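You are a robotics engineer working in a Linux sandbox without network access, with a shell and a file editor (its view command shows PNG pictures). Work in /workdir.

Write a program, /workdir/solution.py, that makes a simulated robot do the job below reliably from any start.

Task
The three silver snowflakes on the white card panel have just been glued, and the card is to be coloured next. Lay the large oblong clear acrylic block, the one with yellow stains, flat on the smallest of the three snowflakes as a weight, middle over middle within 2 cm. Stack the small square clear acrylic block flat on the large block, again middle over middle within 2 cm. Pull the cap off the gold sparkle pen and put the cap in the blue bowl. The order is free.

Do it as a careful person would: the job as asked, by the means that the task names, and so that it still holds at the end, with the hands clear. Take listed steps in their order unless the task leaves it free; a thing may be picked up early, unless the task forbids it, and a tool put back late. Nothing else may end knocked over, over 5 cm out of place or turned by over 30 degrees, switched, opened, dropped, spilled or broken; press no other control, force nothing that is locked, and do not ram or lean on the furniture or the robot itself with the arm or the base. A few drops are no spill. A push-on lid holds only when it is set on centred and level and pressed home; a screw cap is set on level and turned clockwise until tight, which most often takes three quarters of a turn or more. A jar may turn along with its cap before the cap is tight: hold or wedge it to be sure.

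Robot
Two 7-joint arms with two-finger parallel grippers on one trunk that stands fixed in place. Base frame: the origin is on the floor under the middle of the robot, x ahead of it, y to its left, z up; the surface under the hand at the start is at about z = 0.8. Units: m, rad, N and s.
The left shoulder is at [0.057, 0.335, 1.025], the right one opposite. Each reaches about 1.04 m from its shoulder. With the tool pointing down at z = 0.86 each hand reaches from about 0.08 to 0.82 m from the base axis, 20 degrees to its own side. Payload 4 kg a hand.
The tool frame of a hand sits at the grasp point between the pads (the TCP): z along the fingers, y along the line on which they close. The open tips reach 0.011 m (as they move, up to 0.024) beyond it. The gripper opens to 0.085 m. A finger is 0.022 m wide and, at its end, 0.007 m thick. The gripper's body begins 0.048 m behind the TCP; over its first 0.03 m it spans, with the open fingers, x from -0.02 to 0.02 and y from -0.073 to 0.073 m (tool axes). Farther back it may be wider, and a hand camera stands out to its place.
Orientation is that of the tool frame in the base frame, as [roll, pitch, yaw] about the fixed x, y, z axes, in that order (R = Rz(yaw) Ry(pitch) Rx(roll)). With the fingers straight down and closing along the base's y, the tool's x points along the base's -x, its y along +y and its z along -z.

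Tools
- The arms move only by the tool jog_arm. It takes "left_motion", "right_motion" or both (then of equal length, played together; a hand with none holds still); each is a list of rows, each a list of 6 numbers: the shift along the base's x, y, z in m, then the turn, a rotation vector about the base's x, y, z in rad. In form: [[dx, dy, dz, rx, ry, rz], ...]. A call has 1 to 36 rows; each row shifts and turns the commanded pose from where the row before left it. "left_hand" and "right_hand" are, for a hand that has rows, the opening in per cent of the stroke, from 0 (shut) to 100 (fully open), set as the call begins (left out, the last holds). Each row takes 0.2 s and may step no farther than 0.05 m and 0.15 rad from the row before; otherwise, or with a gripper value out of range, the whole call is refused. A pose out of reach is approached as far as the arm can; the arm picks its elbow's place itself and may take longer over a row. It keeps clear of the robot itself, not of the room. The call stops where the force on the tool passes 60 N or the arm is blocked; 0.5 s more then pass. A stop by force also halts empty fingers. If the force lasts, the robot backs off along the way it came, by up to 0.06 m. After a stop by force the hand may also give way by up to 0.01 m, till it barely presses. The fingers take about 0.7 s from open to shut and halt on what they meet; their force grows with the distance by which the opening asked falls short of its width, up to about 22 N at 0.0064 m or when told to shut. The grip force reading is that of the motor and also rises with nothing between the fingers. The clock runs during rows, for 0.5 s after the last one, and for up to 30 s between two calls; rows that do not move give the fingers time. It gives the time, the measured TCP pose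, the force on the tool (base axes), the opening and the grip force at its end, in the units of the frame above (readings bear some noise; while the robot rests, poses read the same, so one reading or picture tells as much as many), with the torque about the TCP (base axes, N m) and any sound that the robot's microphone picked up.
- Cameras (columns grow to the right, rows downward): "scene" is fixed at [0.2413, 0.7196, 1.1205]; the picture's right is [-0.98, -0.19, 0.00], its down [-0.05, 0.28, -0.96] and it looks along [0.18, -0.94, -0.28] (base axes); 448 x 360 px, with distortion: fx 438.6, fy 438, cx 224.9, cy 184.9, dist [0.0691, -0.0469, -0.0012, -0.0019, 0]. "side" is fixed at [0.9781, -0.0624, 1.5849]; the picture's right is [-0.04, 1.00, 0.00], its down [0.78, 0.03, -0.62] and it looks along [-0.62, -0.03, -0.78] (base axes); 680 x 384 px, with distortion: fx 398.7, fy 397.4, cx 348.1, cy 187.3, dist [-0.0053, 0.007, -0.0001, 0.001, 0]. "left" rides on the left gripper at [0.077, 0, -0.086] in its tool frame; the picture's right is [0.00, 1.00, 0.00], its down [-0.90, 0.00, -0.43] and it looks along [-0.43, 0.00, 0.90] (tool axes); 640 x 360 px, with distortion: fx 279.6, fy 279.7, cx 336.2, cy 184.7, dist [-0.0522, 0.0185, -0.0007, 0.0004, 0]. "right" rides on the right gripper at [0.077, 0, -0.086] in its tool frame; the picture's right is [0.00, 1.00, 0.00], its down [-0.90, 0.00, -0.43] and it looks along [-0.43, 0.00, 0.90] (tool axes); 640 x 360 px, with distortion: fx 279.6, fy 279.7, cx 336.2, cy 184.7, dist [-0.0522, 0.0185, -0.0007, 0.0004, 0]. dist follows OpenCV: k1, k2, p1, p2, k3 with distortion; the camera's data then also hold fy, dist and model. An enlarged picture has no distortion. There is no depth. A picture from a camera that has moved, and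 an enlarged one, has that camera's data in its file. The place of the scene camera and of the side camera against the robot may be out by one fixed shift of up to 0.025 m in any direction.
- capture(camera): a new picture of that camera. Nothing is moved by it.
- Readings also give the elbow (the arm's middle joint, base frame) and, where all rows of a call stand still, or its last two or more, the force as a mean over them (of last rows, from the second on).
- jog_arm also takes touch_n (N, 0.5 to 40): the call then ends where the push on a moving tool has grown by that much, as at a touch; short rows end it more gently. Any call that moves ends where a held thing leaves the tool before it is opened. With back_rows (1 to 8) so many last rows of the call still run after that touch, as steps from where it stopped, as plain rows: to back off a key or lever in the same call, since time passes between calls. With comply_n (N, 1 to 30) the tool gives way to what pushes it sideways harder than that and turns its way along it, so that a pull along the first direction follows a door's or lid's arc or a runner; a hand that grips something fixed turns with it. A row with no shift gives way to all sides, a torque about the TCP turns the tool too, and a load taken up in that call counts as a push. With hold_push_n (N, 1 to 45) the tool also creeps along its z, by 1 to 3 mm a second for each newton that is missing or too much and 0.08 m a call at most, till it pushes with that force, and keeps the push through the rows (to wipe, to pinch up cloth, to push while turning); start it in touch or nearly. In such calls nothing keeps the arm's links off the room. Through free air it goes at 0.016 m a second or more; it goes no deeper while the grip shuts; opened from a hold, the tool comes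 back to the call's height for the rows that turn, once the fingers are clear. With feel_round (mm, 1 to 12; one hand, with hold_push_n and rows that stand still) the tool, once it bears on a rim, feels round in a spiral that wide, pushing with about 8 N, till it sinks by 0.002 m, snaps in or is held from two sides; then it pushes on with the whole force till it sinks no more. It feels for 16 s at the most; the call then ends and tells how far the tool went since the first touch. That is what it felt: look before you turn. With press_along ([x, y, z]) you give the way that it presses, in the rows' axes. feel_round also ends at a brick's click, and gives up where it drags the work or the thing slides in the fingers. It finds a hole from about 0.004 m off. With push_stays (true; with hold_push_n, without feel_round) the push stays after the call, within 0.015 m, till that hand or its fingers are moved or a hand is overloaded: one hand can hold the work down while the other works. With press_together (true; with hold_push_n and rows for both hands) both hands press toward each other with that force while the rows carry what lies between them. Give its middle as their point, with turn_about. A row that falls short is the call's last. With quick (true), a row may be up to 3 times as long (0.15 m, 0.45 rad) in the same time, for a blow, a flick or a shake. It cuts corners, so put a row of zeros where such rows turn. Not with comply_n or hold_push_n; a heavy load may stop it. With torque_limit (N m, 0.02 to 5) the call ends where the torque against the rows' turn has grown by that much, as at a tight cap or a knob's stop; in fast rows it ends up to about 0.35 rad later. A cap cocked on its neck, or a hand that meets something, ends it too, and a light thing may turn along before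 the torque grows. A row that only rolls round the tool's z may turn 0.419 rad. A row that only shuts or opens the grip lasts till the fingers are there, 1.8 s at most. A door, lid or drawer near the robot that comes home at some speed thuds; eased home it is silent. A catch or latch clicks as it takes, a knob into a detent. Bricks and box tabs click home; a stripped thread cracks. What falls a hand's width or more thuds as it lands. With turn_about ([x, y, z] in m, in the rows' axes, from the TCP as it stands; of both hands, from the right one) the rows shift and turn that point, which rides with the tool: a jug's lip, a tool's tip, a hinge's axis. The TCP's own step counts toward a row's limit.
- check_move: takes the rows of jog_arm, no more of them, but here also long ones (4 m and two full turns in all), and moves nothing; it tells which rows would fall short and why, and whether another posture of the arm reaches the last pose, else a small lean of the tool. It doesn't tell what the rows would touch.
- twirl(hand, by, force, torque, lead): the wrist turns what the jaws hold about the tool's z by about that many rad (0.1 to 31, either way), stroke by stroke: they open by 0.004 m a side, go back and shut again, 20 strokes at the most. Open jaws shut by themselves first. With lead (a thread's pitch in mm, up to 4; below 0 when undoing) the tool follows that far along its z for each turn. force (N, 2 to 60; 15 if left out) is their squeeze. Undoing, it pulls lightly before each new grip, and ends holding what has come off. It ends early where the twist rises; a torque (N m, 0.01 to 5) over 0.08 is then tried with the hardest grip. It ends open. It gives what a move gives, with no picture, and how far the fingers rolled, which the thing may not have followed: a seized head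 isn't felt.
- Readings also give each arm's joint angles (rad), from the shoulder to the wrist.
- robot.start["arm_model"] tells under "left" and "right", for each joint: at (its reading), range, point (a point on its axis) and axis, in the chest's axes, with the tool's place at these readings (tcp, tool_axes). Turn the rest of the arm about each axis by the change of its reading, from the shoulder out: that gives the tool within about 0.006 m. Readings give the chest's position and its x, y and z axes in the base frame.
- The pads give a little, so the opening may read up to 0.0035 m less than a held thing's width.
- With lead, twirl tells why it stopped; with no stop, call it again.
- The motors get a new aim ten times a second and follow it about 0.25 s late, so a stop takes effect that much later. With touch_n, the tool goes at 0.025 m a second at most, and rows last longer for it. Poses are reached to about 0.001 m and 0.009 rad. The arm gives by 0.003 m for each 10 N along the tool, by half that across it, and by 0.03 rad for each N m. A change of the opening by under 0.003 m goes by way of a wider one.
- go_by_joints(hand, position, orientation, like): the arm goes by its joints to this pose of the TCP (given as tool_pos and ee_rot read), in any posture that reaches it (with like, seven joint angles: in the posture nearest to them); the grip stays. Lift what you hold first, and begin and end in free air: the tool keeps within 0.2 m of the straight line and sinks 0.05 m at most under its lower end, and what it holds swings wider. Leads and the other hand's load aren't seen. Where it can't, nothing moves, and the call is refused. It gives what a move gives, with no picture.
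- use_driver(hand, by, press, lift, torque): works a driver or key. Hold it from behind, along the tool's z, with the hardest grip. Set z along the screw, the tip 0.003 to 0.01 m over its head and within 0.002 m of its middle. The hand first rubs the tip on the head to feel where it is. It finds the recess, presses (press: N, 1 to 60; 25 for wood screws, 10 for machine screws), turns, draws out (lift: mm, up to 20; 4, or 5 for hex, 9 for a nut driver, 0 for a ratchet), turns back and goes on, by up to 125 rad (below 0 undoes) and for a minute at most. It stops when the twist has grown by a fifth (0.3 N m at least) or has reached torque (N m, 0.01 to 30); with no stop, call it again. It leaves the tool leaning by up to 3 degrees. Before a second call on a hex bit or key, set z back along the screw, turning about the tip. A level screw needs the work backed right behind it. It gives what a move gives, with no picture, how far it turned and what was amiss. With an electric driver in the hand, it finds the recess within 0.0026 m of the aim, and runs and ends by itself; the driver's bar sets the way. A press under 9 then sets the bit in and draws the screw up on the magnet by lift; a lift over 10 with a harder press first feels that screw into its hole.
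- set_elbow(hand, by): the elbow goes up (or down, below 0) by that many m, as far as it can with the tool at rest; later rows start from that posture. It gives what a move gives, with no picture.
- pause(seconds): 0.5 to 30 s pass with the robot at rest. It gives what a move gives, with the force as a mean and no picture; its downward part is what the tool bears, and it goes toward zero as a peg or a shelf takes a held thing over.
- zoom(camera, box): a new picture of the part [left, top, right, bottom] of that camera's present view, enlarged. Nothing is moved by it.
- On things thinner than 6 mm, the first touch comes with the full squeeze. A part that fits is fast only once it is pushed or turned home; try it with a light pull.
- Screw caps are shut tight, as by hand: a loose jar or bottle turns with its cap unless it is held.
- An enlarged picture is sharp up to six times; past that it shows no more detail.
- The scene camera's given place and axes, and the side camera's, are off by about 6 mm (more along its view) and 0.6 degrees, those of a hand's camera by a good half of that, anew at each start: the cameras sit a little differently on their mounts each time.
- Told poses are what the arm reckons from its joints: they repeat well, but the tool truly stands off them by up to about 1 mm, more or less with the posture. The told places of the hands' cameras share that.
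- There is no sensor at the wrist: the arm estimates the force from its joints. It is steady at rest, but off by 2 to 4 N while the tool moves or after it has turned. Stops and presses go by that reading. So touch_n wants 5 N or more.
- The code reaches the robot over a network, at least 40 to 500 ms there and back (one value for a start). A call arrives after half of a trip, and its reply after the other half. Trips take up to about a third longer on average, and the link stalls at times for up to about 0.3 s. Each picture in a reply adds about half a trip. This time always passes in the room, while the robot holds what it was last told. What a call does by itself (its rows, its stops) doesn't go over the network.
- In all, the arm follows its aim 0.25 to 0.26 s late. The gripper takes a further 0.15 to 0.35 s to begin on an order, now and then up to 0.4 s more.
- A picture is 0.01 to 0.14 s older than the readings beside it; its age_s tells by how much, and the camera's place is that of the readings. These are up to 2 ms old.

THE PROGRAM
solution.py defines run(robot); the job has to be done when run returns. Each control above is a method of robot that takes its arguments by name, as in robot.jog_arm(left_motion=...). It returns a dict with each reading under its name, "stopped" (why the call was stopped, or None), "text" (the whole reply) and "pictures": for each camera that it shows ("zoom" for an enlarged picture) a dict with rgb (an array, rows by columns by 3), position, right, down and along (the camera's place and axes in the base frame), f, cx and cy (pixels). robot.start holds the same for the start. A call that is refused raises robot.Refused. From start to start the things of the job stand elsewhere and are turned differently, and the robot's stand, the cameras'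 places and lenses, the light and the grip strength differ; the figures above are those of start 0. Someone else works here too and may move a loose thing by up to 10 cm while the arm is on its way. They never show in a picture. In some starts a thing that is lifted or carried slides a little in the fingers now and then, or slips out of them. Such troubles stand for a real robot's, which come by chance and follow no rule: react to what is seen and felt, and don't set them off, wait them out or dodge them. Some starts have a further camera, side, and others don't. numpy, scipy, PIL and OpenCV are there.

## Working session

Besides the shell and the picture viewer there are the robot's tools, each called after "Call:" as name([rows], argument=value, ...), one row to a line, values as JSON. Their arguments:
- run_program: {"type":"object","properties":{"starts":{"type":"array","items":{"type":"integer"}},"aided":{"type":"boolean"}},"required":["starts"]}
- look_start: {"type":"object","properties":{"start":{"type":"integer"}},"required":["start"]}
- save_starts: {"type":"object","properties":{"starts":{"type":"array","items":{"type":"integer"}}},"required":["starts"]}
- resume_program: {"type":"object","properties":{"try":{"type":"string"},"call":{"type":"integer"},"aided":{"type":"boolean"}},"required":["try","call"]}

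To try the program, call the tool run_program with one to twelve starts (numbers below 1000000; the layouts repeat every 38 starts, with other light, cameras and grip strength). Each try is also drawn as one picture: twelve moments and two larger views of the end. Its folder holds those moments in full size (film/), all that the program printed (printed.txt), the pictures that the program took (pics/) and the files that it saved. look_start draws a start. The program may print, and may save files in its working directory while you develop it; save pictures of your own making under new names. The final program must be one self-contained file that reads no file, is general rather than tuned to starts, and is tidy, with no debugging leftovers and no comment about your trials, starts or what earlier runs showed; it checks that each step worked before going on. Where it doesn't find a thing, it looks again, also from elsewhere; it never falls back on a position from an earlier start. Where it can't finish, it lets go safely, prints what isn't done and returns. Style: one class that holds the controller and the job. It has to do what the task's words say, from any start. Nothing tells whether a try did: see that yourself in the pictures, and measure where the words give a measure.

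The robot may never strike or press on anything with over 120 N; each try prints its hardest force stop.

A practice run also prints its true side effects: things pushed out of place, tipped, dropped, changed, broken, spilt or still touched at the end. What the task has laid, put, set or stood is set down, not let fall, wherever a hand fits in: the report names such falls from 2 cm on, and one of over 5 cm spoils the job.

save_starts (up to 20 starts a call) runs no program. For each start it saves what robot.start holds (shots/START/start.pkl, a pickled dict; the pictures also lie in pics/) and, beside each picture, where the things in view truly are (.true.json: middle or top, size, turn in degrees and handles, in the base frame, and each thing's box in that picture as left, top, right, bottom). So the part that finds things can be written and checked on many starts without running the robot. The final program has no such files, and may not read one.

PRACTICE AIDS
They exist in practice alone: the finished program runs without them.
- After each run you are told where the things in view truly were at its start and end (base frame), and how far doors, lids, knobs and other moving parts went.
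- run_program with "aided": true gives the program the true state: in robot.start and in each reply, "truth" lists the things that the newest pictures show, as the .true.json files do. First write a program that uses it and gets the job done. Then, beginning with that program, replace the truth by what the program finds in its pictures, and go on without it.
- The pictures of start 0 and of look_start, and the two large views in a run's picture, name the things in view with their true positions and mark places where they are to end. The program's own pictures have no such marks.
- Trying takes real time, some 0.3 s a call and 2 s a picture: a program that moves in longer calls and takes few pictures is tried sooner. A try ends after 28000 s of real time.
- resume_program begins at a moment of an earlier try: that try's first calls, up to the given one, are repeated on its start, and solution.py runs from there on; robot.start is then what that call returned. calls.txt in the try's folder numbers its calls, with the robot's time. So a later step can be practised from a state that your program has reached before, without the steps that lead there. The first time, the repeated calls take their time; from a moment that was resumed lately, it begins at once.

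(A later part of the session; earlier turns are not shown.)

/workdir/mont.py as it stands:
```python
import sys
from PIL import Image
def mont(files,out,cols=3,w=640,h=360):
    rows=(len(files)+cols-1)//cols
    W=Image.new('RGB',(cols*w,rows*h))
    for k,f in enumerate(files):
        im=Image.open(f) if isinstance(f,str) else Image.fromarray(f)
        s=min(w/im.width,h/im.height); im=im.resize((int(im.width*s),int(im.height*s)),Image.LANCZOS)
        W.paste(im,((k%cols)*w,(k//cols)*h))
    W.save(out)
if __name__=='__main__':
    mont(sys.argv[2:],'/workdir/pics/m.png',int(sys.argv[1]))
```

```bash
cd /workdir; python3 - <<'E'
import pickle,glob,numpy as np
np.set_printoptions(precision=2,suppress=True)
for st in [6,7,1]:
    print(st)
    for f in sorted(glob.glob(f'runs/006_start{st}/view_*.pkl')):
        v=pickle.load(open(f,'rb')); h=v['hand']; s=v['state']
        if v['tag'].split('_')[-1] in('survey','card','high','over') : print('  ',v['tag'].ljust(12),h.ljust(5),np.array(s[h+'_tool_pos']),np.array(s[h+'_joint angles']),np.array(s[h+'_elbow']))
    if st==6: print(''.join(l[:200]+'\n' for l in open('runs/006_start6/printed.txt').readlines()[:6]))
E
grep -h "truth" runs/006_start*/printed.txt | grep -v -E "cap" | head -0; for i in 1 2 3 4 5 7 8; do echo $i; grep -E "reach|lost|RESULT|left the|slip" runs/006_start$i/printed.txt | cut -c1-60 | head -8; done
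```

```text
6
   survey       left  [0.47 0.38 1.05] [ 0.58  0.96  1.92  1.51 -0.94  2.05 -3.06] [0.36 0.15 1.26]
   survey       right [ 0.37 -0.11  1.08] [ 0.64  0.15  0.2   1.6  -0.21  1.4   1.61] [ 0.12 -0.3   1.44]
   card         right [ 0.58 -0.12  1.02] [ 0.83  0.34  0.58  1.7  -0.27  0.67  0.14] [ 0.16 -0.23  1.42]
   large_high   left  [0.47 0.38 1.05] [ 0.58  0.96  1.91  1.51 -0.94  2.05 -3.06] [0.36 0.15 1.26]
   large_high   left  [0.51 0.32 0.88] [ 0.62  1.38  1.92  1.69 -1.33  2.05 -3.06] [0.4 0.1 1.1]
   large_high   left  [0.51 0.32 0.89] [ 0.63  1.37  1.92  1.68 -1.31  2.05 -3.06] [0.4 0.1 1.1]
   large_high   left  [0.51 0.32 0.88] [ 0.63  1.4   1.92  1.68 -1.33  2.06 -3.06] [0.4  0.1  1.09]
GO left [0.36 0.26 1.08] 0 -> [0.466, 0.3781, 1.047] F [-1.0, -0.3, 0.1] w 0.0852 0.1 None {'time_s': 2.6, 'left hand out of reach, approached as far as the arm can': 'row 9 (row 9: joint 6, 7 at its 
GO right [ 0.36 -0.26  1.08] 0 -> [0.3698, -0.1108, 1.0794] F [-1.0, 2.1, -0.6] w 0.0852 0.1 None {'time_s': 2.6, 'left hand out of reach, approached as far as the arm can': 'row 9 (row 9: joint 6, 7 
GO right [ 0.58 -0.12  1.02] 17 -> [0.5806, -0.1208, 1.0206] F [-2.8, 3.2, -0.3] w 0.0852 0.2 None {'time_s': 6.3}

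GO right [ 0.36 -0.45  1.06] 0 -> [0.36, -0.4492, 1.0598] F [-3.1, 3.4, -1.7] w 0.0852 0.1 None {'time_s': 9.8}

GO left [0.581  0.2435 0.923 ] -90 -> [0.4662, 0.3785, 1.0454] F [-1.3, -0.4, 0.9] w 0.0852 0.1 None {'time_s': 10.6, 'left hand out of reach, approached as far as the arm can': 'row 1 (row 1: joint 6
GO left [0.4662 0.3785 0.858 ] -119 -> [0.4661, 0.3786, 0.8582] F [-0.9, -0.1, 2.8] w 0.0852 0.0 None {'time_s': 12.3}


7
   survey       left  [0.36 0.26 1.08] [-0.53 -0.42 -0.53  2.11 -0.26  0.92  0.09] [-0.1   0.25  1.41]
   survey       right [ 0.36 -0.26  1.08] [-0.86 -0.53 -0.65  2.11 -0.48  1.01  0.36] [-0.09 -0.17  1.39]
   card         right [ 0.58 -0.12  1.02] [-2.02 -0.55 -1.96  1.65 -0.79  0.89  0.58] [ 0.14 -0.12  1.38]
   large_high   left  [ 0.48 -0.03  0.92] [ 0.    0.68 -0.76  1.65  0.08  0.68  0.94] [0.32 0.34 1.35]
   large_high   left  [ 0.48 -0.03  0.92] [-0.01  0.68 -0.77  1.66  0.08  0.67  0.94] [0.32 0.34 1.36]
   large_high   left  [ 0.48 -0.03  0.92] [-0.02  0.69 -0.78  1.64  0.09  0.68  0.94] [0.32 0.34 1.35]
   large_over   left  [ 0.67 -0.02  0.86] [ 0.54  0.79  0.04  1.42 -0.08  0.44  0.08] [0.32 0.18 1.32]
   small_high   right [0.39 0.09 0.93] [-1.65 -0.65 -2.01  1.89 -1.25  0.93  1.47] [ 0.07 -0.07  1.36]
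   small_over   right [ 0.66 -0.02  0.86] [-2.15 -1.02 -2.01  1.47 -1.35  0.92  0.92] [ 0.25 -0.02  1.24]
   pen_high     right [ 0.41 -0.16  0.93] [-2.44 -0.51 -2.12  2.06 -1.04  1.28  2.45] [ 0.21 -0.18  1.39]
   cap_high     right [ 0.41 -0.    0.93] [-2.04 -0.55 -2.17  1.91 -1.1   1.1   1.98] [ 0.15 -0.12  1.38]
   bowl_over    right [ 0.39 -0.36  0.88] [-2.36 -0.62 -1.49  2.53 -1.43  1.02  2.04] [ 0.23 -0.15  1.36]
1
   survey       left  [0.36 0.26 1.08] [-0.65 -0.46 -0.59  2.12 -0.34  0.93  0.17] [-0.1   0.22  1.4 ]
   survey       right [ 0.36 -0.26  1.08] [-0.43 -0.4  -0.5   2.11 -0.19  0.9  -0.01] [-0.09 -0.27  1.41]
   card         right [ 0.58 -0.12  1.02] [-0.14  0.42 -0.79  1.67  0.6   0.75 -0.58] [ 0.23 -0.36  1.41]
   large_high   right [0.4  0.13 0.92] [ 0.11  0.84 -1.13  1.67  0.73  0.7   0.16] [ 0.37 -0.3   1.31]
   large_over   right [ 0.67 -0.02  0.86] [ 0.2   0.82 -0.48  1.48  0.74  0.5  -0.56] [ 0.36 -0.28  1.31]
   small_high   right [0.28 0.2  0.93] [ 0.73  0.55 -0.65  1.8   0.8   0.52 -0.71] [ 0.23 -0.19  1.39]
   small_over   right [ 0.66 -0.02  0.86] [ 0.19  0.82 -0.5   1.47  0.76  0.52 -0.57] [ 0.36 -0.28  1.31]
   pen_high     right [ 0.41 -0.15  0.93] [-0.87  0.93 -1.53  2.06  0.65  0.77  0.67] [ 0.27 -0.59  1.28]
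   cap_high     right [ 0.41 -0.    0.93] [-0.31  0.79 -1.29  1.9   0.66  0.68  0.38] [ 0.34 -0.43  1.33]
   bowl_over    right [ 0.33 -0.13  0.88] [-0.29  0.23 -0.84  2.53  0.58 -0.   -0.19] [ 0.15 -0.36  1.44]
1
RESULT large [-0.001 -0.001]
RESULT small [0. 0.]
GO right [ 0.2839 -0.2058  0.8841] 30 -> [0.3278, -0.1345, 0
GO right [ 0.31   -0.191   0.8844] 51 -> [0.3276, -0.1371, 0
GO right [ 0.3276 -0.1371  0.847 ] 51 -> [0.3289, -0.1368, 0
GO right [ 0.3289 -0.1368  0.829 ] 51 -> [0.3304, -0.1354, 0
GO right [ 0.2926 -0.2009  0.929 ] 51 -> [0.2984, -0.1932, 0
2
RESULT large [-0.001  0.001]
RESULT small [0. 0.]
3
RESULT large [0. 0.]
RESULT small [0.001 0.   ]
GO right [ 0.3911 -0.3084  0.8836] 5 -> [0.3952, -0.2964, 0.
4
RESULT large [0.    0.001]
RESULT small [0.001 0.   ]
5
RESULT large [0.001 0.   ]
RESULT small [0.001 0.   ]
7
GO left [0.5866 0.0304 0.8597] -30 -> [0.4779, -0.0264, 0.85
RESULT large [-0.001  0.   ]
RESULT small [0. 0.]
GO right [ 0.3727 -0.5644  0.8837] -36 -> [0.3875, -0.3572, 
GO right [ 0.397  -0.582   0.8849] 11 -> [0.3949, -0.52, 0.8
GO right [ 0.3949 -0.52    0.847 ] 11 -> [0.3955, -0.5195, 0
GO right [ 0.3955 -0.5195  0.829 ] 11 -> [0.3969, -0.518, 0.
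GO right [ 0.3808 -0.5702  0.929 ] 11 -> [0.3952, -0.5255, 0
8
RESULT large [0.    0.002]
RESULT small [0.    0.001]
GO right [ 0.382  -0.3304  0.8838] 1 -> [0.3887, -0.2719, 0.
```

```bash
cd /workdir; sed -e "s/{'time_s': [0-9.]*}//"  runs/006_start7/printed.txt | sed -n 4,34p | cut -c1-300; python3 - <<'E'
import pickle,numpy as np
np.set_printoptions(precision=2,suppress=True)
for i in range(38):
    s=pickle.load(open(f'shots/{i}/start.pkl','rb'))
    a,b=np.array(s['left_joint angles']),np.array(s['right_joint angles'])
    if a[6]<1.5 or b[6]<1.5 or a[2]>0 or b[2]>0 or max(a[6],b[6])>2.8: print(i,a,b,s['left_tool_pos'],s['left_ee_rot'])
E
grep -h "^   truth" runs/006_start*/printed.txt | grep -E "bowl|pen \[|flake|card|bottle" | head
```

```text
GO right [ 0.36 -0.45  1.06] 0 -> [0.3604, -0.45, 1.0603] F [1.3, 2.4, -3.1] w 0.0851 0.0 None 
GO left [ 0.478  -0.0275  0.923 ] -90 -> [0.4778, -0.0284, 0.9221] F [3.5, 0.1, -3.6] w 0.0851 0.1 None 
GO left [ 0.4778 -0.0284  0.858 ] -90 -> [0.4771, -0.0285, 0.8584] F [4.0, -0.9, -3.3] w 0.0851 0.0 None 
GO left [ 0.478  -0.0275  0.823 ] -90 -> [0.4784, -0.0274, 0.8229] F [-0.2, 0.5, -0.6] w 0.0851 0.1 None 
GO left [ 0.4784 -0.0274  0.8229] -90 -> [0.4792, -0.027, 0.8249] F [0.0, 0.7, 1.8] w 0.064 39.8 None 
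GO left [ 0.4792 -0.027   0.861 ] -90 -> [0.4791, -0.0267, 0.8596] F [-1.2, 0.4, -1.9] w 0.0525 0.1 None 
GO left [ 0.4791 -0.0267  0.923 ] -90 -> [0.4787, -0.0267, 0.923] F [-1.2, -0.4, -1.3] w 0.0851 0.0 None 
GO left [ 0.4779 -0.0275  0.923 ] -89 -> [0.4778, -0.0281, 0.9223] F [-1.9, -0.2, -0.7] w 0.0851 0.2 None 
GO left [ 0.4778 -0.0281  0.858 ] -89 -> [0.4782, -0.028, 0.858] F [-1.1, 0.1, -2.2] w 0.0851 0.0 None 
GO left [ 0.4779 -0.0275  0.823 ] -89 -> [0.4776, -0.0266, 0.8229] F [0.2, 0.2, 2.6] w 0.0851 0.1 None 
GO left [ 0.4776 -0.0266  0.8229] -89 -> [0.479, -0.0266, 0.8248] F [0.6, 0.0, 5.0] w 0.064 40.0 None 
   truth large acrylic block [0.479, -0.031, 0.806] -89.0 -> [0.478, -0.031, 0.838] -89.0 0
GO left [ 0.479  -0.0266  0.861 ] -89 -> [0.4781, -0.0263, 0.8597] F [0.0, -1.1, 0.0] w 0.064 0.2 None 
   truth large acrylic block [0.478, -0.031, 0.838] -89.0 -> [0.48, -0.03, 0.806] -90.0 0
GO left [0.5866 0.0304 0.8597] -30 -> [0.4779, -0.0264, 0.8593] F [-0.1, -0.5, 1.2] w 0.0525 0.1 stopped in row 1 (left hand): the held thing left the tool; the commanded pose is now the measured one 
GO left [ 0.4779 -0.0264  0.95  ] -89 -> [0.4777, -0.0266, 0.9503] F [-0.7, -0.6, 0.3] w 0.0851 0.0 None 
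GO left [ 0.481  -0.0265  0.923 ] -90 -> [0.4813, -0.0269, 0.9224] F [-0.6, -0.3, 0.6] w 0.0851 0.1 None 
GO left [ 0.4813 -0.0269  0.858 ] -90 -> [0.4815, -0.0269, 0.8583] F [1.0, -0.6, 1.6] w 0.0851 0.1 None 
GO left [ 0.481  -0.0265  0.823 ] -90 -> [0.4802, -0.0266, 0.8231] F [-0.1, -0.4, 1.0] w 0.0851 0.1 None 
GO left [ 0.4802 -0.0266  0.8231] -90 -> [0.4817, -0.0262, 0.825] F [0.7, 0.1, 2.4] w 0.064 39.5 None 
   truth large acrylic block [0.482, -0.03, 0.806] -90.0 -> [0.48, -0.03, 0.84] -90.0 0
GO left [ 0.4817 -0.0262  0.861 ] -90 -> [0.4806, -0.0265, 0.8592] F [-0.8, 1.3, -0.9] w 0.064 40.1 None 
   truth large acrylic block [0.48, -0.03, 0.84] -90.0 -> [0.589, 0.028, 0.84] -30.0 0
GO left [0.5866 0.0304 0.8592] -30 -> [0.5867, 0.0302, 0.8597] F [0.4, 1.0, -1.5] w 0.064 39.8 None 
   truth large acrylic block [0.589, 0.028, 0.84] -30.0 -> [0.669, -0.017, 0.84] -30.0 0
GO left [ 0.666  -0.0153  0.8597] -30 -> [0.6665, -0.0153, 0.8593] F [1.3, 1.6, -1.7] w 0.064 40.2 None 
   truth large acrylic block [0.669, -0.017, 0.84] -30.0 -> [0.668, -0.017, 0.816] -30.0 0
GO left [ 0.6665 -0.0153  0.835 ] -30 -> [0.6661, -0.0151, 0.8351] F [0.6, 2.0, -0.2] w 0.064 39.5 None 
   truth large acrylic block [0.668, -0.017, 0.816] -30.0 -> [0.669, -0.017, 0.811] -30.0 0
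GO left [ 0.6661 -0.0151  0.819 ] -30 -> [0.6661, -0.0155, 0.83] F [-0.2, -0.4, 1.1] w 0.064 40.2 stopped in row 12 (left hand): the force on the tool changed by as much as was asked; the commanded pose now lies on the row's line, as far along as the tool got 
GO left [ 0.6661 -0.0155  0.83  ] -30 -> [0.6661, -0.0155, 0.8299] F [-0.4, 0.0, 0.4] w 0.084 0.0 None 
6 [ 0.17  0.45  0.63  1.4  -0.26  1.38 -2.67] [ 0.76  0.3  -0.01  1.39  0.    1.45  2.37] [0.5225, 0.4396, 1.031] [3.141, 0.0, 3.142]
9 [-0.13  0.3  -0.41  1.45  0.12  1.42  2.86] [ 0.06  0.38 -0.65  1.41  0.23  1.43  2.43] [0.4775, 0.2596, 1.0712] [-3.142, 0.0, -3.141]
13 [ 2.2  -0.76  1.36  1.66  0.74  1.64  2.3 ] [ 0.15  0.4  -0.57  1.41  0.22  1.4   2.42] [0.4409, 0.3183, 1.053] [3.142, 0.002, -3.141]
21 [ 2.19 -0.86  1.43  1.55  0.86  1.69  2.45] [ 0.6   0.29 -0.17  1.55  0.05  1.3   2.36] [0.4882, 0.3791, 1.0373] [-3.141, 0.002, -3.14]
22 [ 0.47  0.53  1.13  1.37 -0.48  1.53 -2.53] [ 0.17  0.4  -0.56  1.4   0.21  1.4   2.42] [0.5184, 0.4142, 1.06] [-3.141, 0.002, 3.141]
23 [-0.04  0.33 -0.37  1.39  0.12  1.44  2.82] [-0.42  0.55 -1.01  1.58  0.48  1.28  2.48] [0.4885, 0.2377, 1.073] [-3.141, 0.0, -3.142]
36 [ 0.44  0.62  1.01  1.38 -0.52  1.42 -2.58] [ 0.17  0.48 -0.7   1.28  0.3   1.49  2.3 ] [0.5561, 0.389, 1.0029] [3.14, 0.0, 3.14]
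   truth blue sorting bowl [0.31, -0.191, 0.821] -59.0 -> [0.315, -0.212, 0.821] -53.0 0
```

```bash
cd /workdir; cat > vis0.py <<'E'
import pickle,glob,numpy as np,cv2
from mont import mont
NAMES={'large':'large acrylic block','small':'small acrylic block','cap':'gold pen cap','pen':'gold sparkle pen','bowl':'blue sorting bowl','flake':'small silver snowflake'}
def project(p,P):
    d=P-p['position']; z=d@p['along']; x=d@p['right']/z; y=d@p['down']/z
    k1,k2,p1,p2,k3=p.get('dist',np.zeros(5)); r=x*x+y*y; g=1+r*(k1+r*(k2+r*k3))
    return p['f']*(x*g+2*p1*x*y+p2*(r+2*x*x))+p['cx'],p.get('fy',p['f'])*(y*g+p1*(r+2*y*y)+2*p2*x*y)+p['cy']
def ortho(p,c,z,half,res):
    g=np.arange(-half,half,res); X,Y=np.meshgrid(c[0]+g,c[1]+g,indexing='ij')
    u,v=project(p,np.dstack([X,Y,np.full_like(X,z)]))
    return cv2.remap(p['rgb'],u.astype('f4'),v.astype('f4'),cv2.INTER_CUBIC)
if __name__=='__main__':
    ims=[]
    for st in [1,2,3,4,5,7,8]:
        for tag,n in [('large_high','large'),('large_grip','large'),('small_high','small'),('small_low','small'),('large_laid','large'),('small_laidlow','small'),('small_laidzoom','small')]:
            v=pickle.load(open(sorted(glob.glob(f'runs/006_start{st}/view_*_{tag}.pkl'))[-1],'rb'))
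            t=v['truth'][NAMES[n]]; im=ortho(v['pic'],t['centre'],t['foot_top_z'][1],.068,.0005)
            a=np.radians(t['yaw']); R=np.array([[np.cos(a),-np.sin(a)],[np.sin(a),np.cos(a)]])
            for sx in(-1,1):
                for sy in(-1,1):
                    q=R@np.array([sx*t['size'][0],sy*t['size'][1]])/2/.0005+136
                    cv2.circle(im,(int(q[1]),int(q[0])),2,(255,0,0),-1)
            ims.append(im)
    mont(ims,'pics/m.png',7,272,272)
E
python3 vis0.py
```

```text
(no output)
```

View /workdir/pics/m.png

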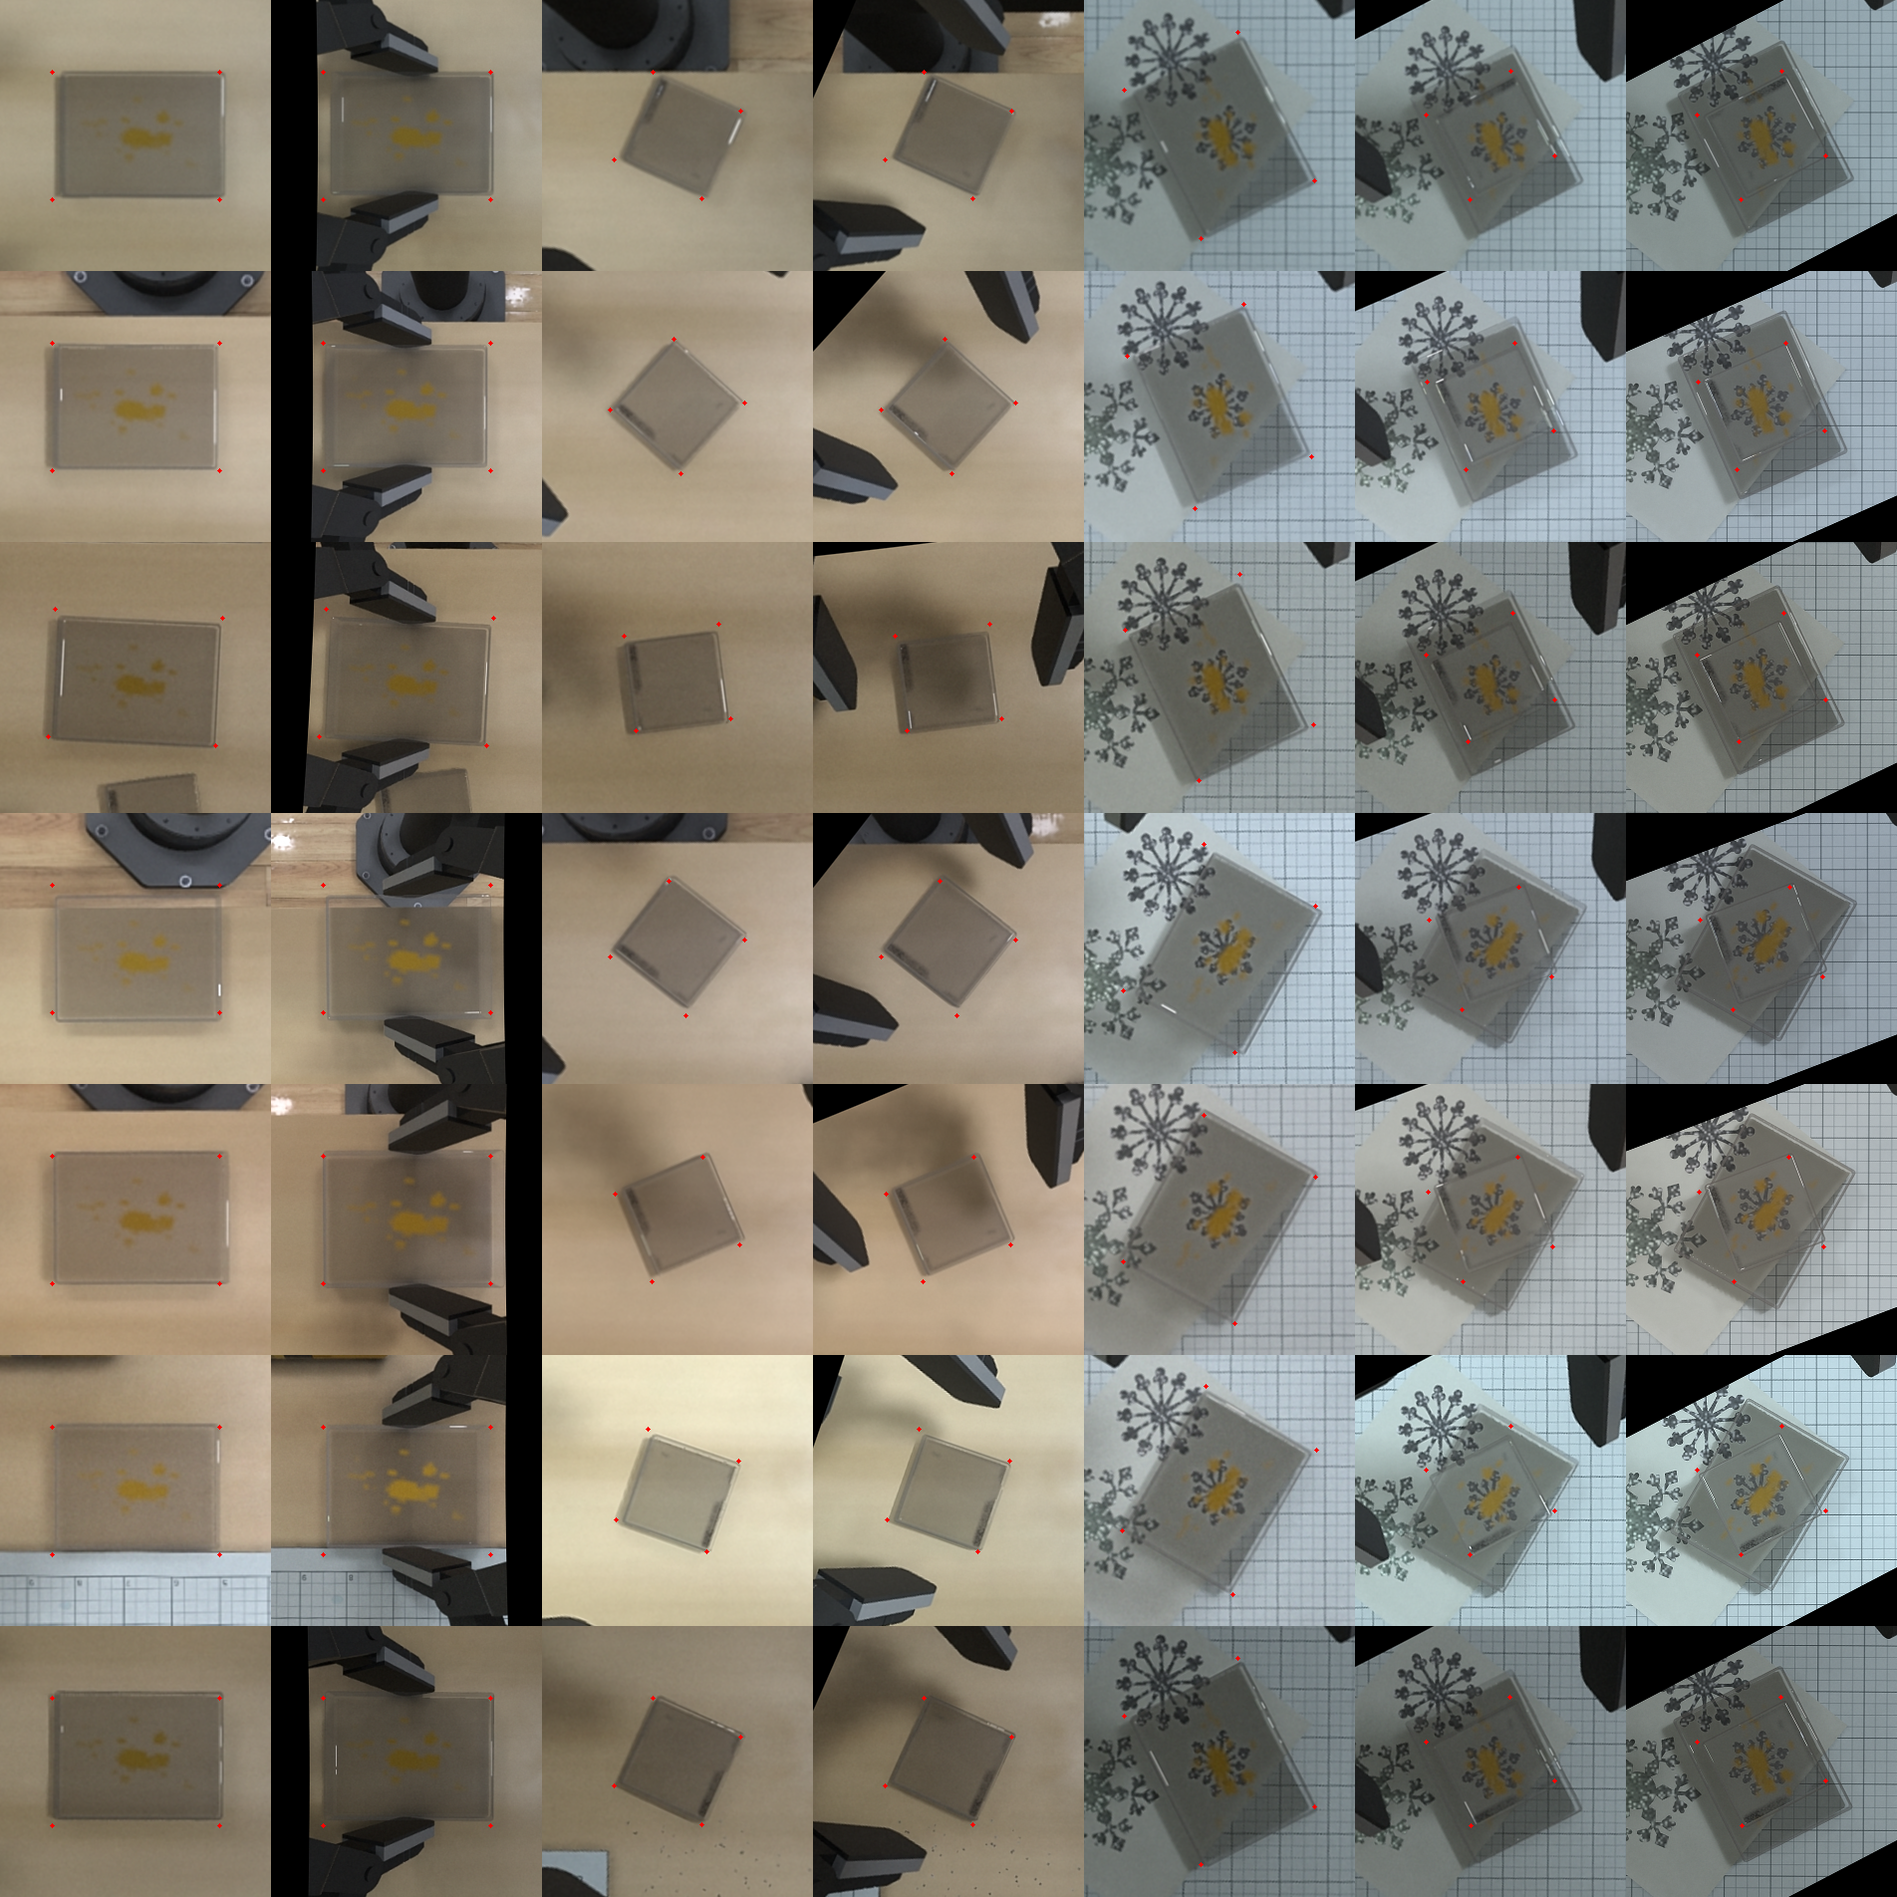

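```bash
cd /workdir; cat > vis1.py <<'E'
import pickle,glob,numpy as np,cv2
from scipy.spatial.transform import Rotation
from vis0 import *
def ext(w): return np.sqrt(.05715**2-(w/2-.0049)**2)-.0324
def hulls(w):
    e,h=ext(w),w/2
    def sec(z,y0,y1,x): return [(sx*x,y,z) for sx in(-1,1) for y in(y0,y1)]
    tip=sec(e,h,h+.007,.011); mid=sec(e-.022,h,h+.018,.011); kn=sec(e-.038,h,h+.026,.0135); link=sec(e-.04,h-.004,h+.028,.018); body=sec(-.055,.004,.073,.02)
    return [np.array(p)*[1,s,1] for s in(-1,1) for p in(tip+mid+kn,link+body)]
ims=[]
for st,tag in [(2,'survey'),(2,'large_grip'),(2,'small_grip'),(2,'pen_low'),(2,'cap_held'),(5,'large_laid')]:
    v=pickle.load(open(sorted(glob.glob(f'runs/006_start{st}/view_*_{tag}.pkl'))[-1],'rb')); h=v['hand']; s=v['state']
    R=Rotation.from_euler('xyz',s[h+'_ee_rot']).as_matrix(); im=v['pic']['rgb'].copy()
    im=(255*(im/255.)**.6).astype('u1')
    for H in hulls(s[h+'_opening']):
        u,w=project(v['pic'],H@R.T+s[h+'_tool_pos'])
        cv2.polylines(im,[cv2.convexHull(np.c_[u,w].round().astype('i4'))],True,(255,0,0),1)
    ims.append(im)
mont(ims,'pics/m.png',3)
E
python3 vis1.py
```

```text
(no output)
```

View /workdir/pics/m.png

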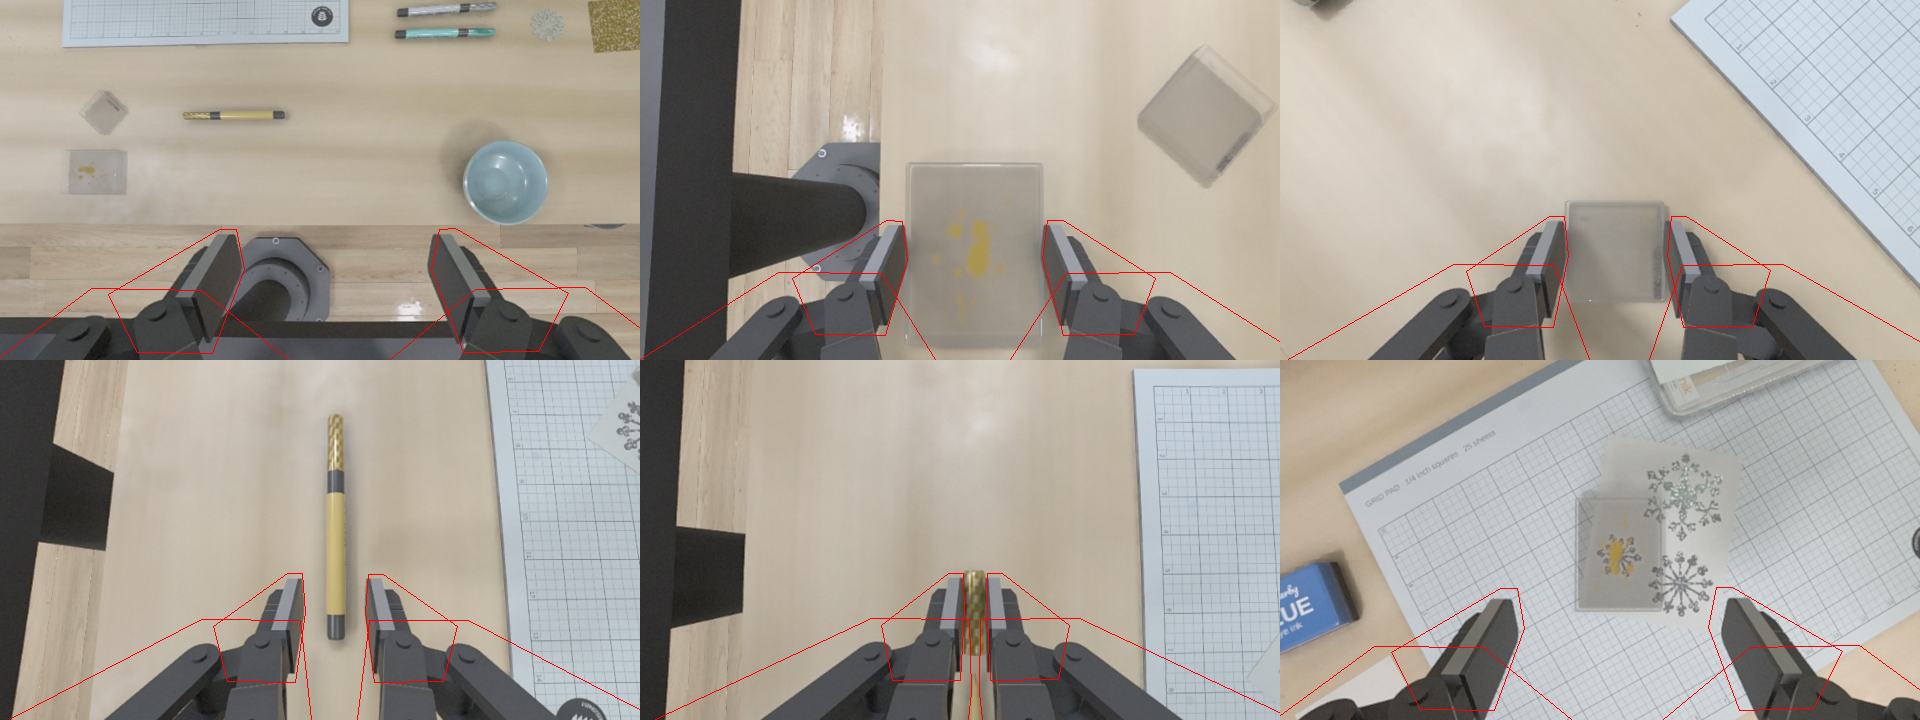

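```bash
cd /workdir; cat > vision.py <<'E'
from collections import namedtuple
import cv2
import numpy as np
from scipy.spatial.transform import Rotation

TABLE = 0.8
SIZE = {"large": (0.084, 0.064, 0.012), "small": (0.048, 0.048, 0.010), "cap": (0.040, 0.011, 0.011)}
Thing = namedtuple("Thing", "xy yaw score")

def unit(a): return np.array([np.cos(a), np.sin(a)])
def wrap(a, mid=0., period=2*np.pi): return (a-mid+period/2) % period-period/2+mid
def tip_length(w): return np.sqrt(.05715**2-(w/2-.0049)**2)-.0324

class Vision:
    @staticmethod
    def project(view, points):
        d = points - view["position"]
        depth = np.maximum(d @ view["along"], 1e-3)
        x = np.clip(d @ view["right"] / depth, -2, 2)
        y = np.clip(d @ view["down"] / depth, -2, 2)
        k1, k2, p1, p2, k3 = view.get("dist", np.zeros(5))
        r = x * x + y * y
        gain = 1 + r * (k1 + r * (k2 + r * k3))
        u = view["f"] * (x * gain + 2 * p1 * x * y + p2 * (r + 2 * x * x)) + view["cx"]
        v = view.get("fy", view["f"]) * (y * gain + p1 * (r + 2 * y * y) + 2 * p2 * x * y) + view["cy"]
        return u.astype(np.float32), v.astype(np.float32)

    def mount_error(self, view, tcp, axes, opening):
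        light = cv2.GaussianBlur(np.log(view["rgb"].mean(2).astype(np.float32) + 8), (0, 0), 0.7)
        tip, half = tip_length(opening), opening / 2
        corners = np.array([[0.011, half + 0.006, tip], [0.011, half, tip], [-0.011, half, tip], [-0.011, half, tip - 0.025]])
        outward = np.array([[0.7, 0, 0.7], [0, -0.7, 0.7], [-0.7, -0.7, 0]]) * 0.0008
        rim = np.concatenate([np.linspace(a, b, 10)[1:-1] for a, b in zip(corners, corners[1:])])
        outward = np.repeat(outward, 8, axis=0)
        rim, outward = (np.r_[a, a * [1, -1, 1]] for a in (rim, outward))
        best = np.zeros(3)
        for reach, count in ((0.010, 21), (0.001, 9)):
            steps = np.linspace(-reach, reach, count)
            shifts = best + np.stack(np.meshgrid(steps, steps, steps), -1).reshape(-1, 3)
            outer, inner = (cv2.remap(light, *self.project(view, (rim + s * outward - shifts[:, None]) @ axes.T + tcp), cv2.INTER_LINEAR) for s in (1, -1))
            contrast = np.tanh(outer - inner).mean(1)
            best = shifts[contrast.argmax()]
        return best, contrast.max()

    def finger_mask(self, view, tcp, axes, opening):
        tip, half = tip_length(opening), opening / 2
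        finger = [(tip, half, half + 0.007, 0.011), (tip - 0.02, half, half + 0.016, 0.011), (tip - 0.038, half, half + 0.024, 0.012)]
        link = [(tip - 0.04, half, half + 0.026, 0.014), (-0.052, half / 2 + 0.004, 0.073, 0.018)]
        free = np.ones(view["rgb"].shape[:2], np.uint8)
        for part in (finger, link):
            for side in (1, -1):
                points = np.array([(s * x, side * y, z) for z, y0, y1, x in part for y in (y0, y1) for s in (1, -1)])
                outline = np.stack(self.project(view, points @ axes.T + tcp), -1).round().astype(np.int32)
                cv2.fillConvexPoly(free, cv2.convexHull(outline), 0)
        return cv2.erode(free, np.ones((7, 7), np.uint8))

    @staticmethod
    def colour_layers(rgb, free):
        r, g, b = np.log(rgb.astype(np.float32) + 6).transpose(2, 0, 1)
        return np.dstack([(r + g + b) / 3, (r + g) / 2 - b, r - g, free.astype(np.float32)])

    def top_view(self, view, centre, z, half, pitch, yaw=0.0):
        """layers lightness, yellowness, redness, seen; rows run along yaw"""
        a, b = (np.arange(-round(h / pitch), round(h / pitch) + 1) * pitch for h in np.broadcast_to(half, 2))
        xy = centre + a[:, None, None] * unit(yaw) + b[None, :, None] * unit(yaw + np.pi / 2)
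        u, v = self.project(view, np.dstack([xy, np.full(xy.shape[:2], z)]))
        blur = max(0.4, 0.4 * pitch * view["f"] / (view["position"][2] - z))
        if view.get("blur") != blur:
            view["blur"], view["soft"] = blur, cv2.GaussianBlur(view["layers"], (0, 0), blur)
        top = cv2.remap(view["soft"], u, v, cv2.INTER_LINEAR, borderMode=cv2.BORDER_REPLICATE)
        rows, cols = view["layers"].shape[:2]
        top[..., 3] = (top[..., 3] > 0.9) & (u > 0) & (u < cols - 1) & (v > 0) & (v < rows - 1)
        return top, xy

    @staticmethod
    def patch(image, pitch, along, across):
        size = [max(1, round((hi - lo) / pitch)) | 1 for lo, hi in (across, along)]
        shift = [-round((hi + lo) / 2 / pitch) for lo, hi in (along, across)]
        return np.roll(cv2.blur(image, size), shift, (0, 1))

    def sweep(self, view, rate, centre, z, radius, margin, pitch, yaws):
        best = Thing(centre, 0.0, -np.inf)
        for yaw in yaws:
            top, xy = self.top_view(view, centre, z, radius + margin, pitch, yaw)
            score = np.where(np.linalg.norm(xy - centre, axis=2) <= radius, rate(top, pitch), -np.inf)
            at = np.unravel_index(score.argmax(), score.shape)
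            if score[at] > best.score:
                best = Thing(xy[at], yaw, float(score[at]))
        return best

    def rate_block(self, name, top, pitch):
        a, b = SIZE[name][0] / 2, SIZE[name][1] / 2
        total = 0
        for turned, (near, span) in enumerate(((a, b), (b, a))):
            for s in (1, -1):
                for part in ((-span + 0.002, 0), (0, span - 0.002)):
                    inner, outer = (self.patch(top, pitch, *(sorted((s * (near + lo), s * (near + hi))), part)[::1 - 2 * turned]) for lo, hi in ((-0.007, -0.001), (0.003, 0.009)))
                    step = outer - inner
                    clear = np.exp(-(step[..., 1] / 0.25) ** 4 - (step[..., 2] / 0.12) ** 4 - (step[..., 0] / 0.75) ** 4)
                    seen = np.minimum(inner[..., 3], outer[..., 3]) > 0.9
                    total = total + np.where(seen, np.tanh(np.maximum(step[..., 0], 0) / 0.16) * clear, 0.2) / 8
        around = cv2.medianBlur(np.clip(top[..., 1] * 80 + 100, 0, 255).astype(np.uint8), round(0.03 / pitch) | 1)
        stain = np.clip((top[..., 1] - (around - 100.0) / 80 - 0.15) / 0.25, 0, 1).astype(np.float32) * top[..., 3]
        stained = np.minimum(self.patch(stain, pitch, (-0.016, 0.016), (-0.012, 0.012)) / 0.12, 1)
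        return total * (0.6 + 0.4 * stained if name == "large" else 1 - 0.5 * stained)

    def rate_outline(self, name, top, pitch):
        a, b = SIZE[name][0] / 2 - 0.0007, SIZE[name][1] / 2 - 0.0007
        total = 0
        for turned, (near, span) in enumerate(((a, b), (b, a))):
            light, seen = (top[..., k].T.copy() if turned else top[..., k] for k in (0, 3))
            piece = span / 2 - 0.001
            strip = self.patch(light, pitch, (0, 0), (-piece / 2, piece / 2))
            slope = np.abs(np.gradient(strip, pitch * 1000, axis=0))
            line = self.patch(slope, pitch, (-0.001, 0.001), (0, 0))
            rest = np.minimum(*(self.patch(slope, pitch, band, (0, 0)) for band in ((-0.005, -0.002), (0.002, 0.005))))
            mark = np.tanh(line / 0.06) * np.clip((line - rest) / (line + 0.004), 0, 1)
            mark = np.where(self.patch(seen, pitch, (-0.002, 0.002), (-piece / 2, piece / 2)) > 0.9, mark, 0.15)
            sides = sum(np.roll(mark, (round(s * near / pitch), round(k * piece / pitch)), (0, 1)) for s in (1, -1) for k in (-1.5, -0.5, 0.5, 1.5))
            total = total + (sides.T if turned else sides) / 16
        return total

    def find_block(self, name, view, centre, radius, floor=TABLE):
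        length, width, height = SIZE[name]
        yaws = np.arange(0, np.pi / 2 if length == width else np.pi, np.radians(7.5))
        rough = self.sweep(view, lambda *a: self.rate_block(name, *a), centre, floor + height / 2, radius, 0.06, 0.002, yaws)
        fine = self.sweep(view, lambda *a: self.rate_outline(name, *a), rough.xy, floor + height, 0.009, 0.05, 0.0005, rough.yaw + np.radians(np.arange(-9, 9.1, 1.5)))
        return rough, fine
E
cat > data.py <<'E'
import pickle,glob,json,os,numpy as np
from scipy.spatial.transform import Rotation
from vis0 import NAMES
def mk(V,pic,h,s,cal):
    view=dict(pic); R=Rotation.from_euler('xyz',s[h+'_ee_rot']).as_matrix(); tcp=np.array(s[h+'_tool_pos']); w=s[h+'_opening']
    if h not in cal: cal[h]=V.mount_error(view,tcp,R,w)[0]
    view['position']=view['position']+R@cal[h]
    view['layers']=V.colour_layers(view['rgb'],V.finger_mask(view,tcp,R,w))
    return view
def views(V,pattern,tags=None):
    for d in sorted(glob.glob(pattern)):
        cal={}
        for f in sorted(glob.glob(d+'/view_*.pkl')):
            tag=os.path.basename(f)[9:-4]
            if tags and tag not in tags and len(cal)==2: continue
            v=pickle.load(open(f,'rb')); view=mk(V,v['pic'],v['hand'],v['state'],cal)
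            if tags and tag not in tags: continue
            yield f,tag,view,v
def starts(V):
    for i in range(38):
        s=pickle.load(open(f'shots/{i}/start.pkl','rb')); T={}
        for f in glob.glob(f'shots/{i}/pics/*.true.json'):
            for t in json.load(open(f))['things']: T[t['name']]=t
        for h in('left','right'):
            yield f'{i}{h}','start',mk(V,s['pictures'][h],h,s,{}),dict(truth=T,hand=h,state=s)
def visible(V,view,t,half):
    top,_=V.top_view(view,np.array(t['centre'][:2]),t['centre'][2],half,.002); return top[...,3].mean()
E
cat > t1.py <<'E'
from vision import *
from data import *
import time,collections
np.set_printoptions(precision=1,suppress=True,linewidth=200)
V=Vision()
for d in sorted(glob.glob('runs/006_start[2458]')):
    o=collections.defaultdict(list)
    for f in sorted(glob.glob(d+'/view_*.pkl')):
        v=pickle.load(open(f,'rb')); h=v['hand']; s=v['state']
        if s[h+'_opening']>.084 and 'dist' in v['pic']:
            e,c=V.mount_error(v['pic'],np.array(s[h+'_tool_pos']),Rotation.from_euler('xyz',s[h+'_ee_rot']).as_matrix(),s[h+'_opening']); o[h].append(np.r_[e*1000,c*10])
    for h in o: print(d,h,o[h][0],'sd',np.std(o[h],0),'mean',np.mean(o[h],0),len(o[h]))
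R=collections.defaultdict(list)
for f,tag,view,v in views(V,'runs/006_start[1234578]',['large_high','large_low','large_grip','small_high','small_low','small_grip','large_laid','large_laidlow']):
    n=tag.split('_')[0]; t=v['truth'][NAMES[n]]; c=np.array(t['centre'][:2])
    r,fi=V.find_block(n,view,c+.01,.12,t['foot_top_z'][0])
    R[tag].append([r.score*100,fi.score*100,np.linalg.norm(r.xy-c)*1000,np.linalg.norm(fi.xy-c)*1000,abs(np.degrees(wrap(fi.yaw-np.radians(t['yaw']),0,np.pi/2 if n=='small' else np.pi)))])
for k,r in R.items(): print(k.ljust(14),len(r),'min',np.min(r,0),'med',np.median(r,0),'max',np.max(r,0))
E
time python3 t1.py
```

```text
runs/006_start2 left [-2.  -0.5  0.7  4.3] sd [0. 0. 0. 0.] mean [-2.  -0.5  0.7  4.3] 1
runs/006_start2 right [ 3.   1.5 -1.2  5.1] sd [1.  0.7 0.6 0.9] mean [ 2.1  1.4 -1.5  5.6] 11
runs/006_start4 left [ 10.5   9.2 -11.    4.4] sd [3.2 2.  4.8 1.1] mean [ 4.1  5.3 -1.5  5.6] 5
runs/006_start4 right [1.  1.8 3.8 5.2] sd [0.2 0.9 0.3 0.6] mean [1.  2.6 3.9 6.1] 8
runs/006_start5 left [ 9.8  5.5 -5.   3.9] sd [5.5 2.7 6.1 0.6] mean [3.4 2.5 2.3 4.4] 3
runs/006_start5 right [2.3 3.  3.5 4.9] sd [0.7 0.6 0.5 0.5] mean [2.1 3.2 3.4 6.3] 9
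runs/006_start8 left [-0.5  2.3 -2.   5.1] sd [0. 0. 0. 0.] mean [-0.5  2.3 -2.   5.1] 1
runs/006_start8 right [-3.   1.8  2.3  6.5] sd [0.7 0.8 0.6 0.5] mean [-2.2  2.4  2.5  6.1] 9
large_high     11 min [72.7 37.4  2.   0.   0. ] med [88.4 64.9  4.   2.5  0. ] max [92.5 83.5  7.2  4.3  1. ]
large_low      11 min [53.2 29.1  2.   1.4  0. ] med [69.3 49.1  5.2  3.2  0. ] max [92.7 89.5 15.  18.   6. ]
large_grip     9 min [48.7 28.   0.   0.5  0. ] med [51.3 36.2  6.3  2.5  0. ] max [56.3 60.4 18.  15.1 88.5]
large_laidlow  7 min [76.9 54.9  2.3  0.3  0. ] med [85.1 56.3  7.3  4.   0.5] max [89.3 63.3 10.1  7.8  2. ]
large_laid     7 min [81.6 51.2  3.1  0.3  0. ] med [85.6 63.   8.5  4.   0. ] max [90.3 71.  11.3  5.4  2. ]
small_high     8 min [86.3 73.2  2.3  0.4  0. ] med [91.9 77.9  2.9  2.6  0.5] max [92.7 87.6  5.5  3.3  1.5]
small_low      8 min [83.9 58.3  1.   1.1  0. ] med [89.  83.5  3.3  1.4  0.5] max [92.9 88.1  6.1  3.9  5.5]
small_grip     7 min [48.4 26.8  2.5  5.4  0.5] med [ 56.3  34.1 112.1 110.4   9.5] max [ 78.2  53.9 129.2 135.3  19.5]
real	2m5.263s
user	1m56.109s
sys	0m2.934s
```

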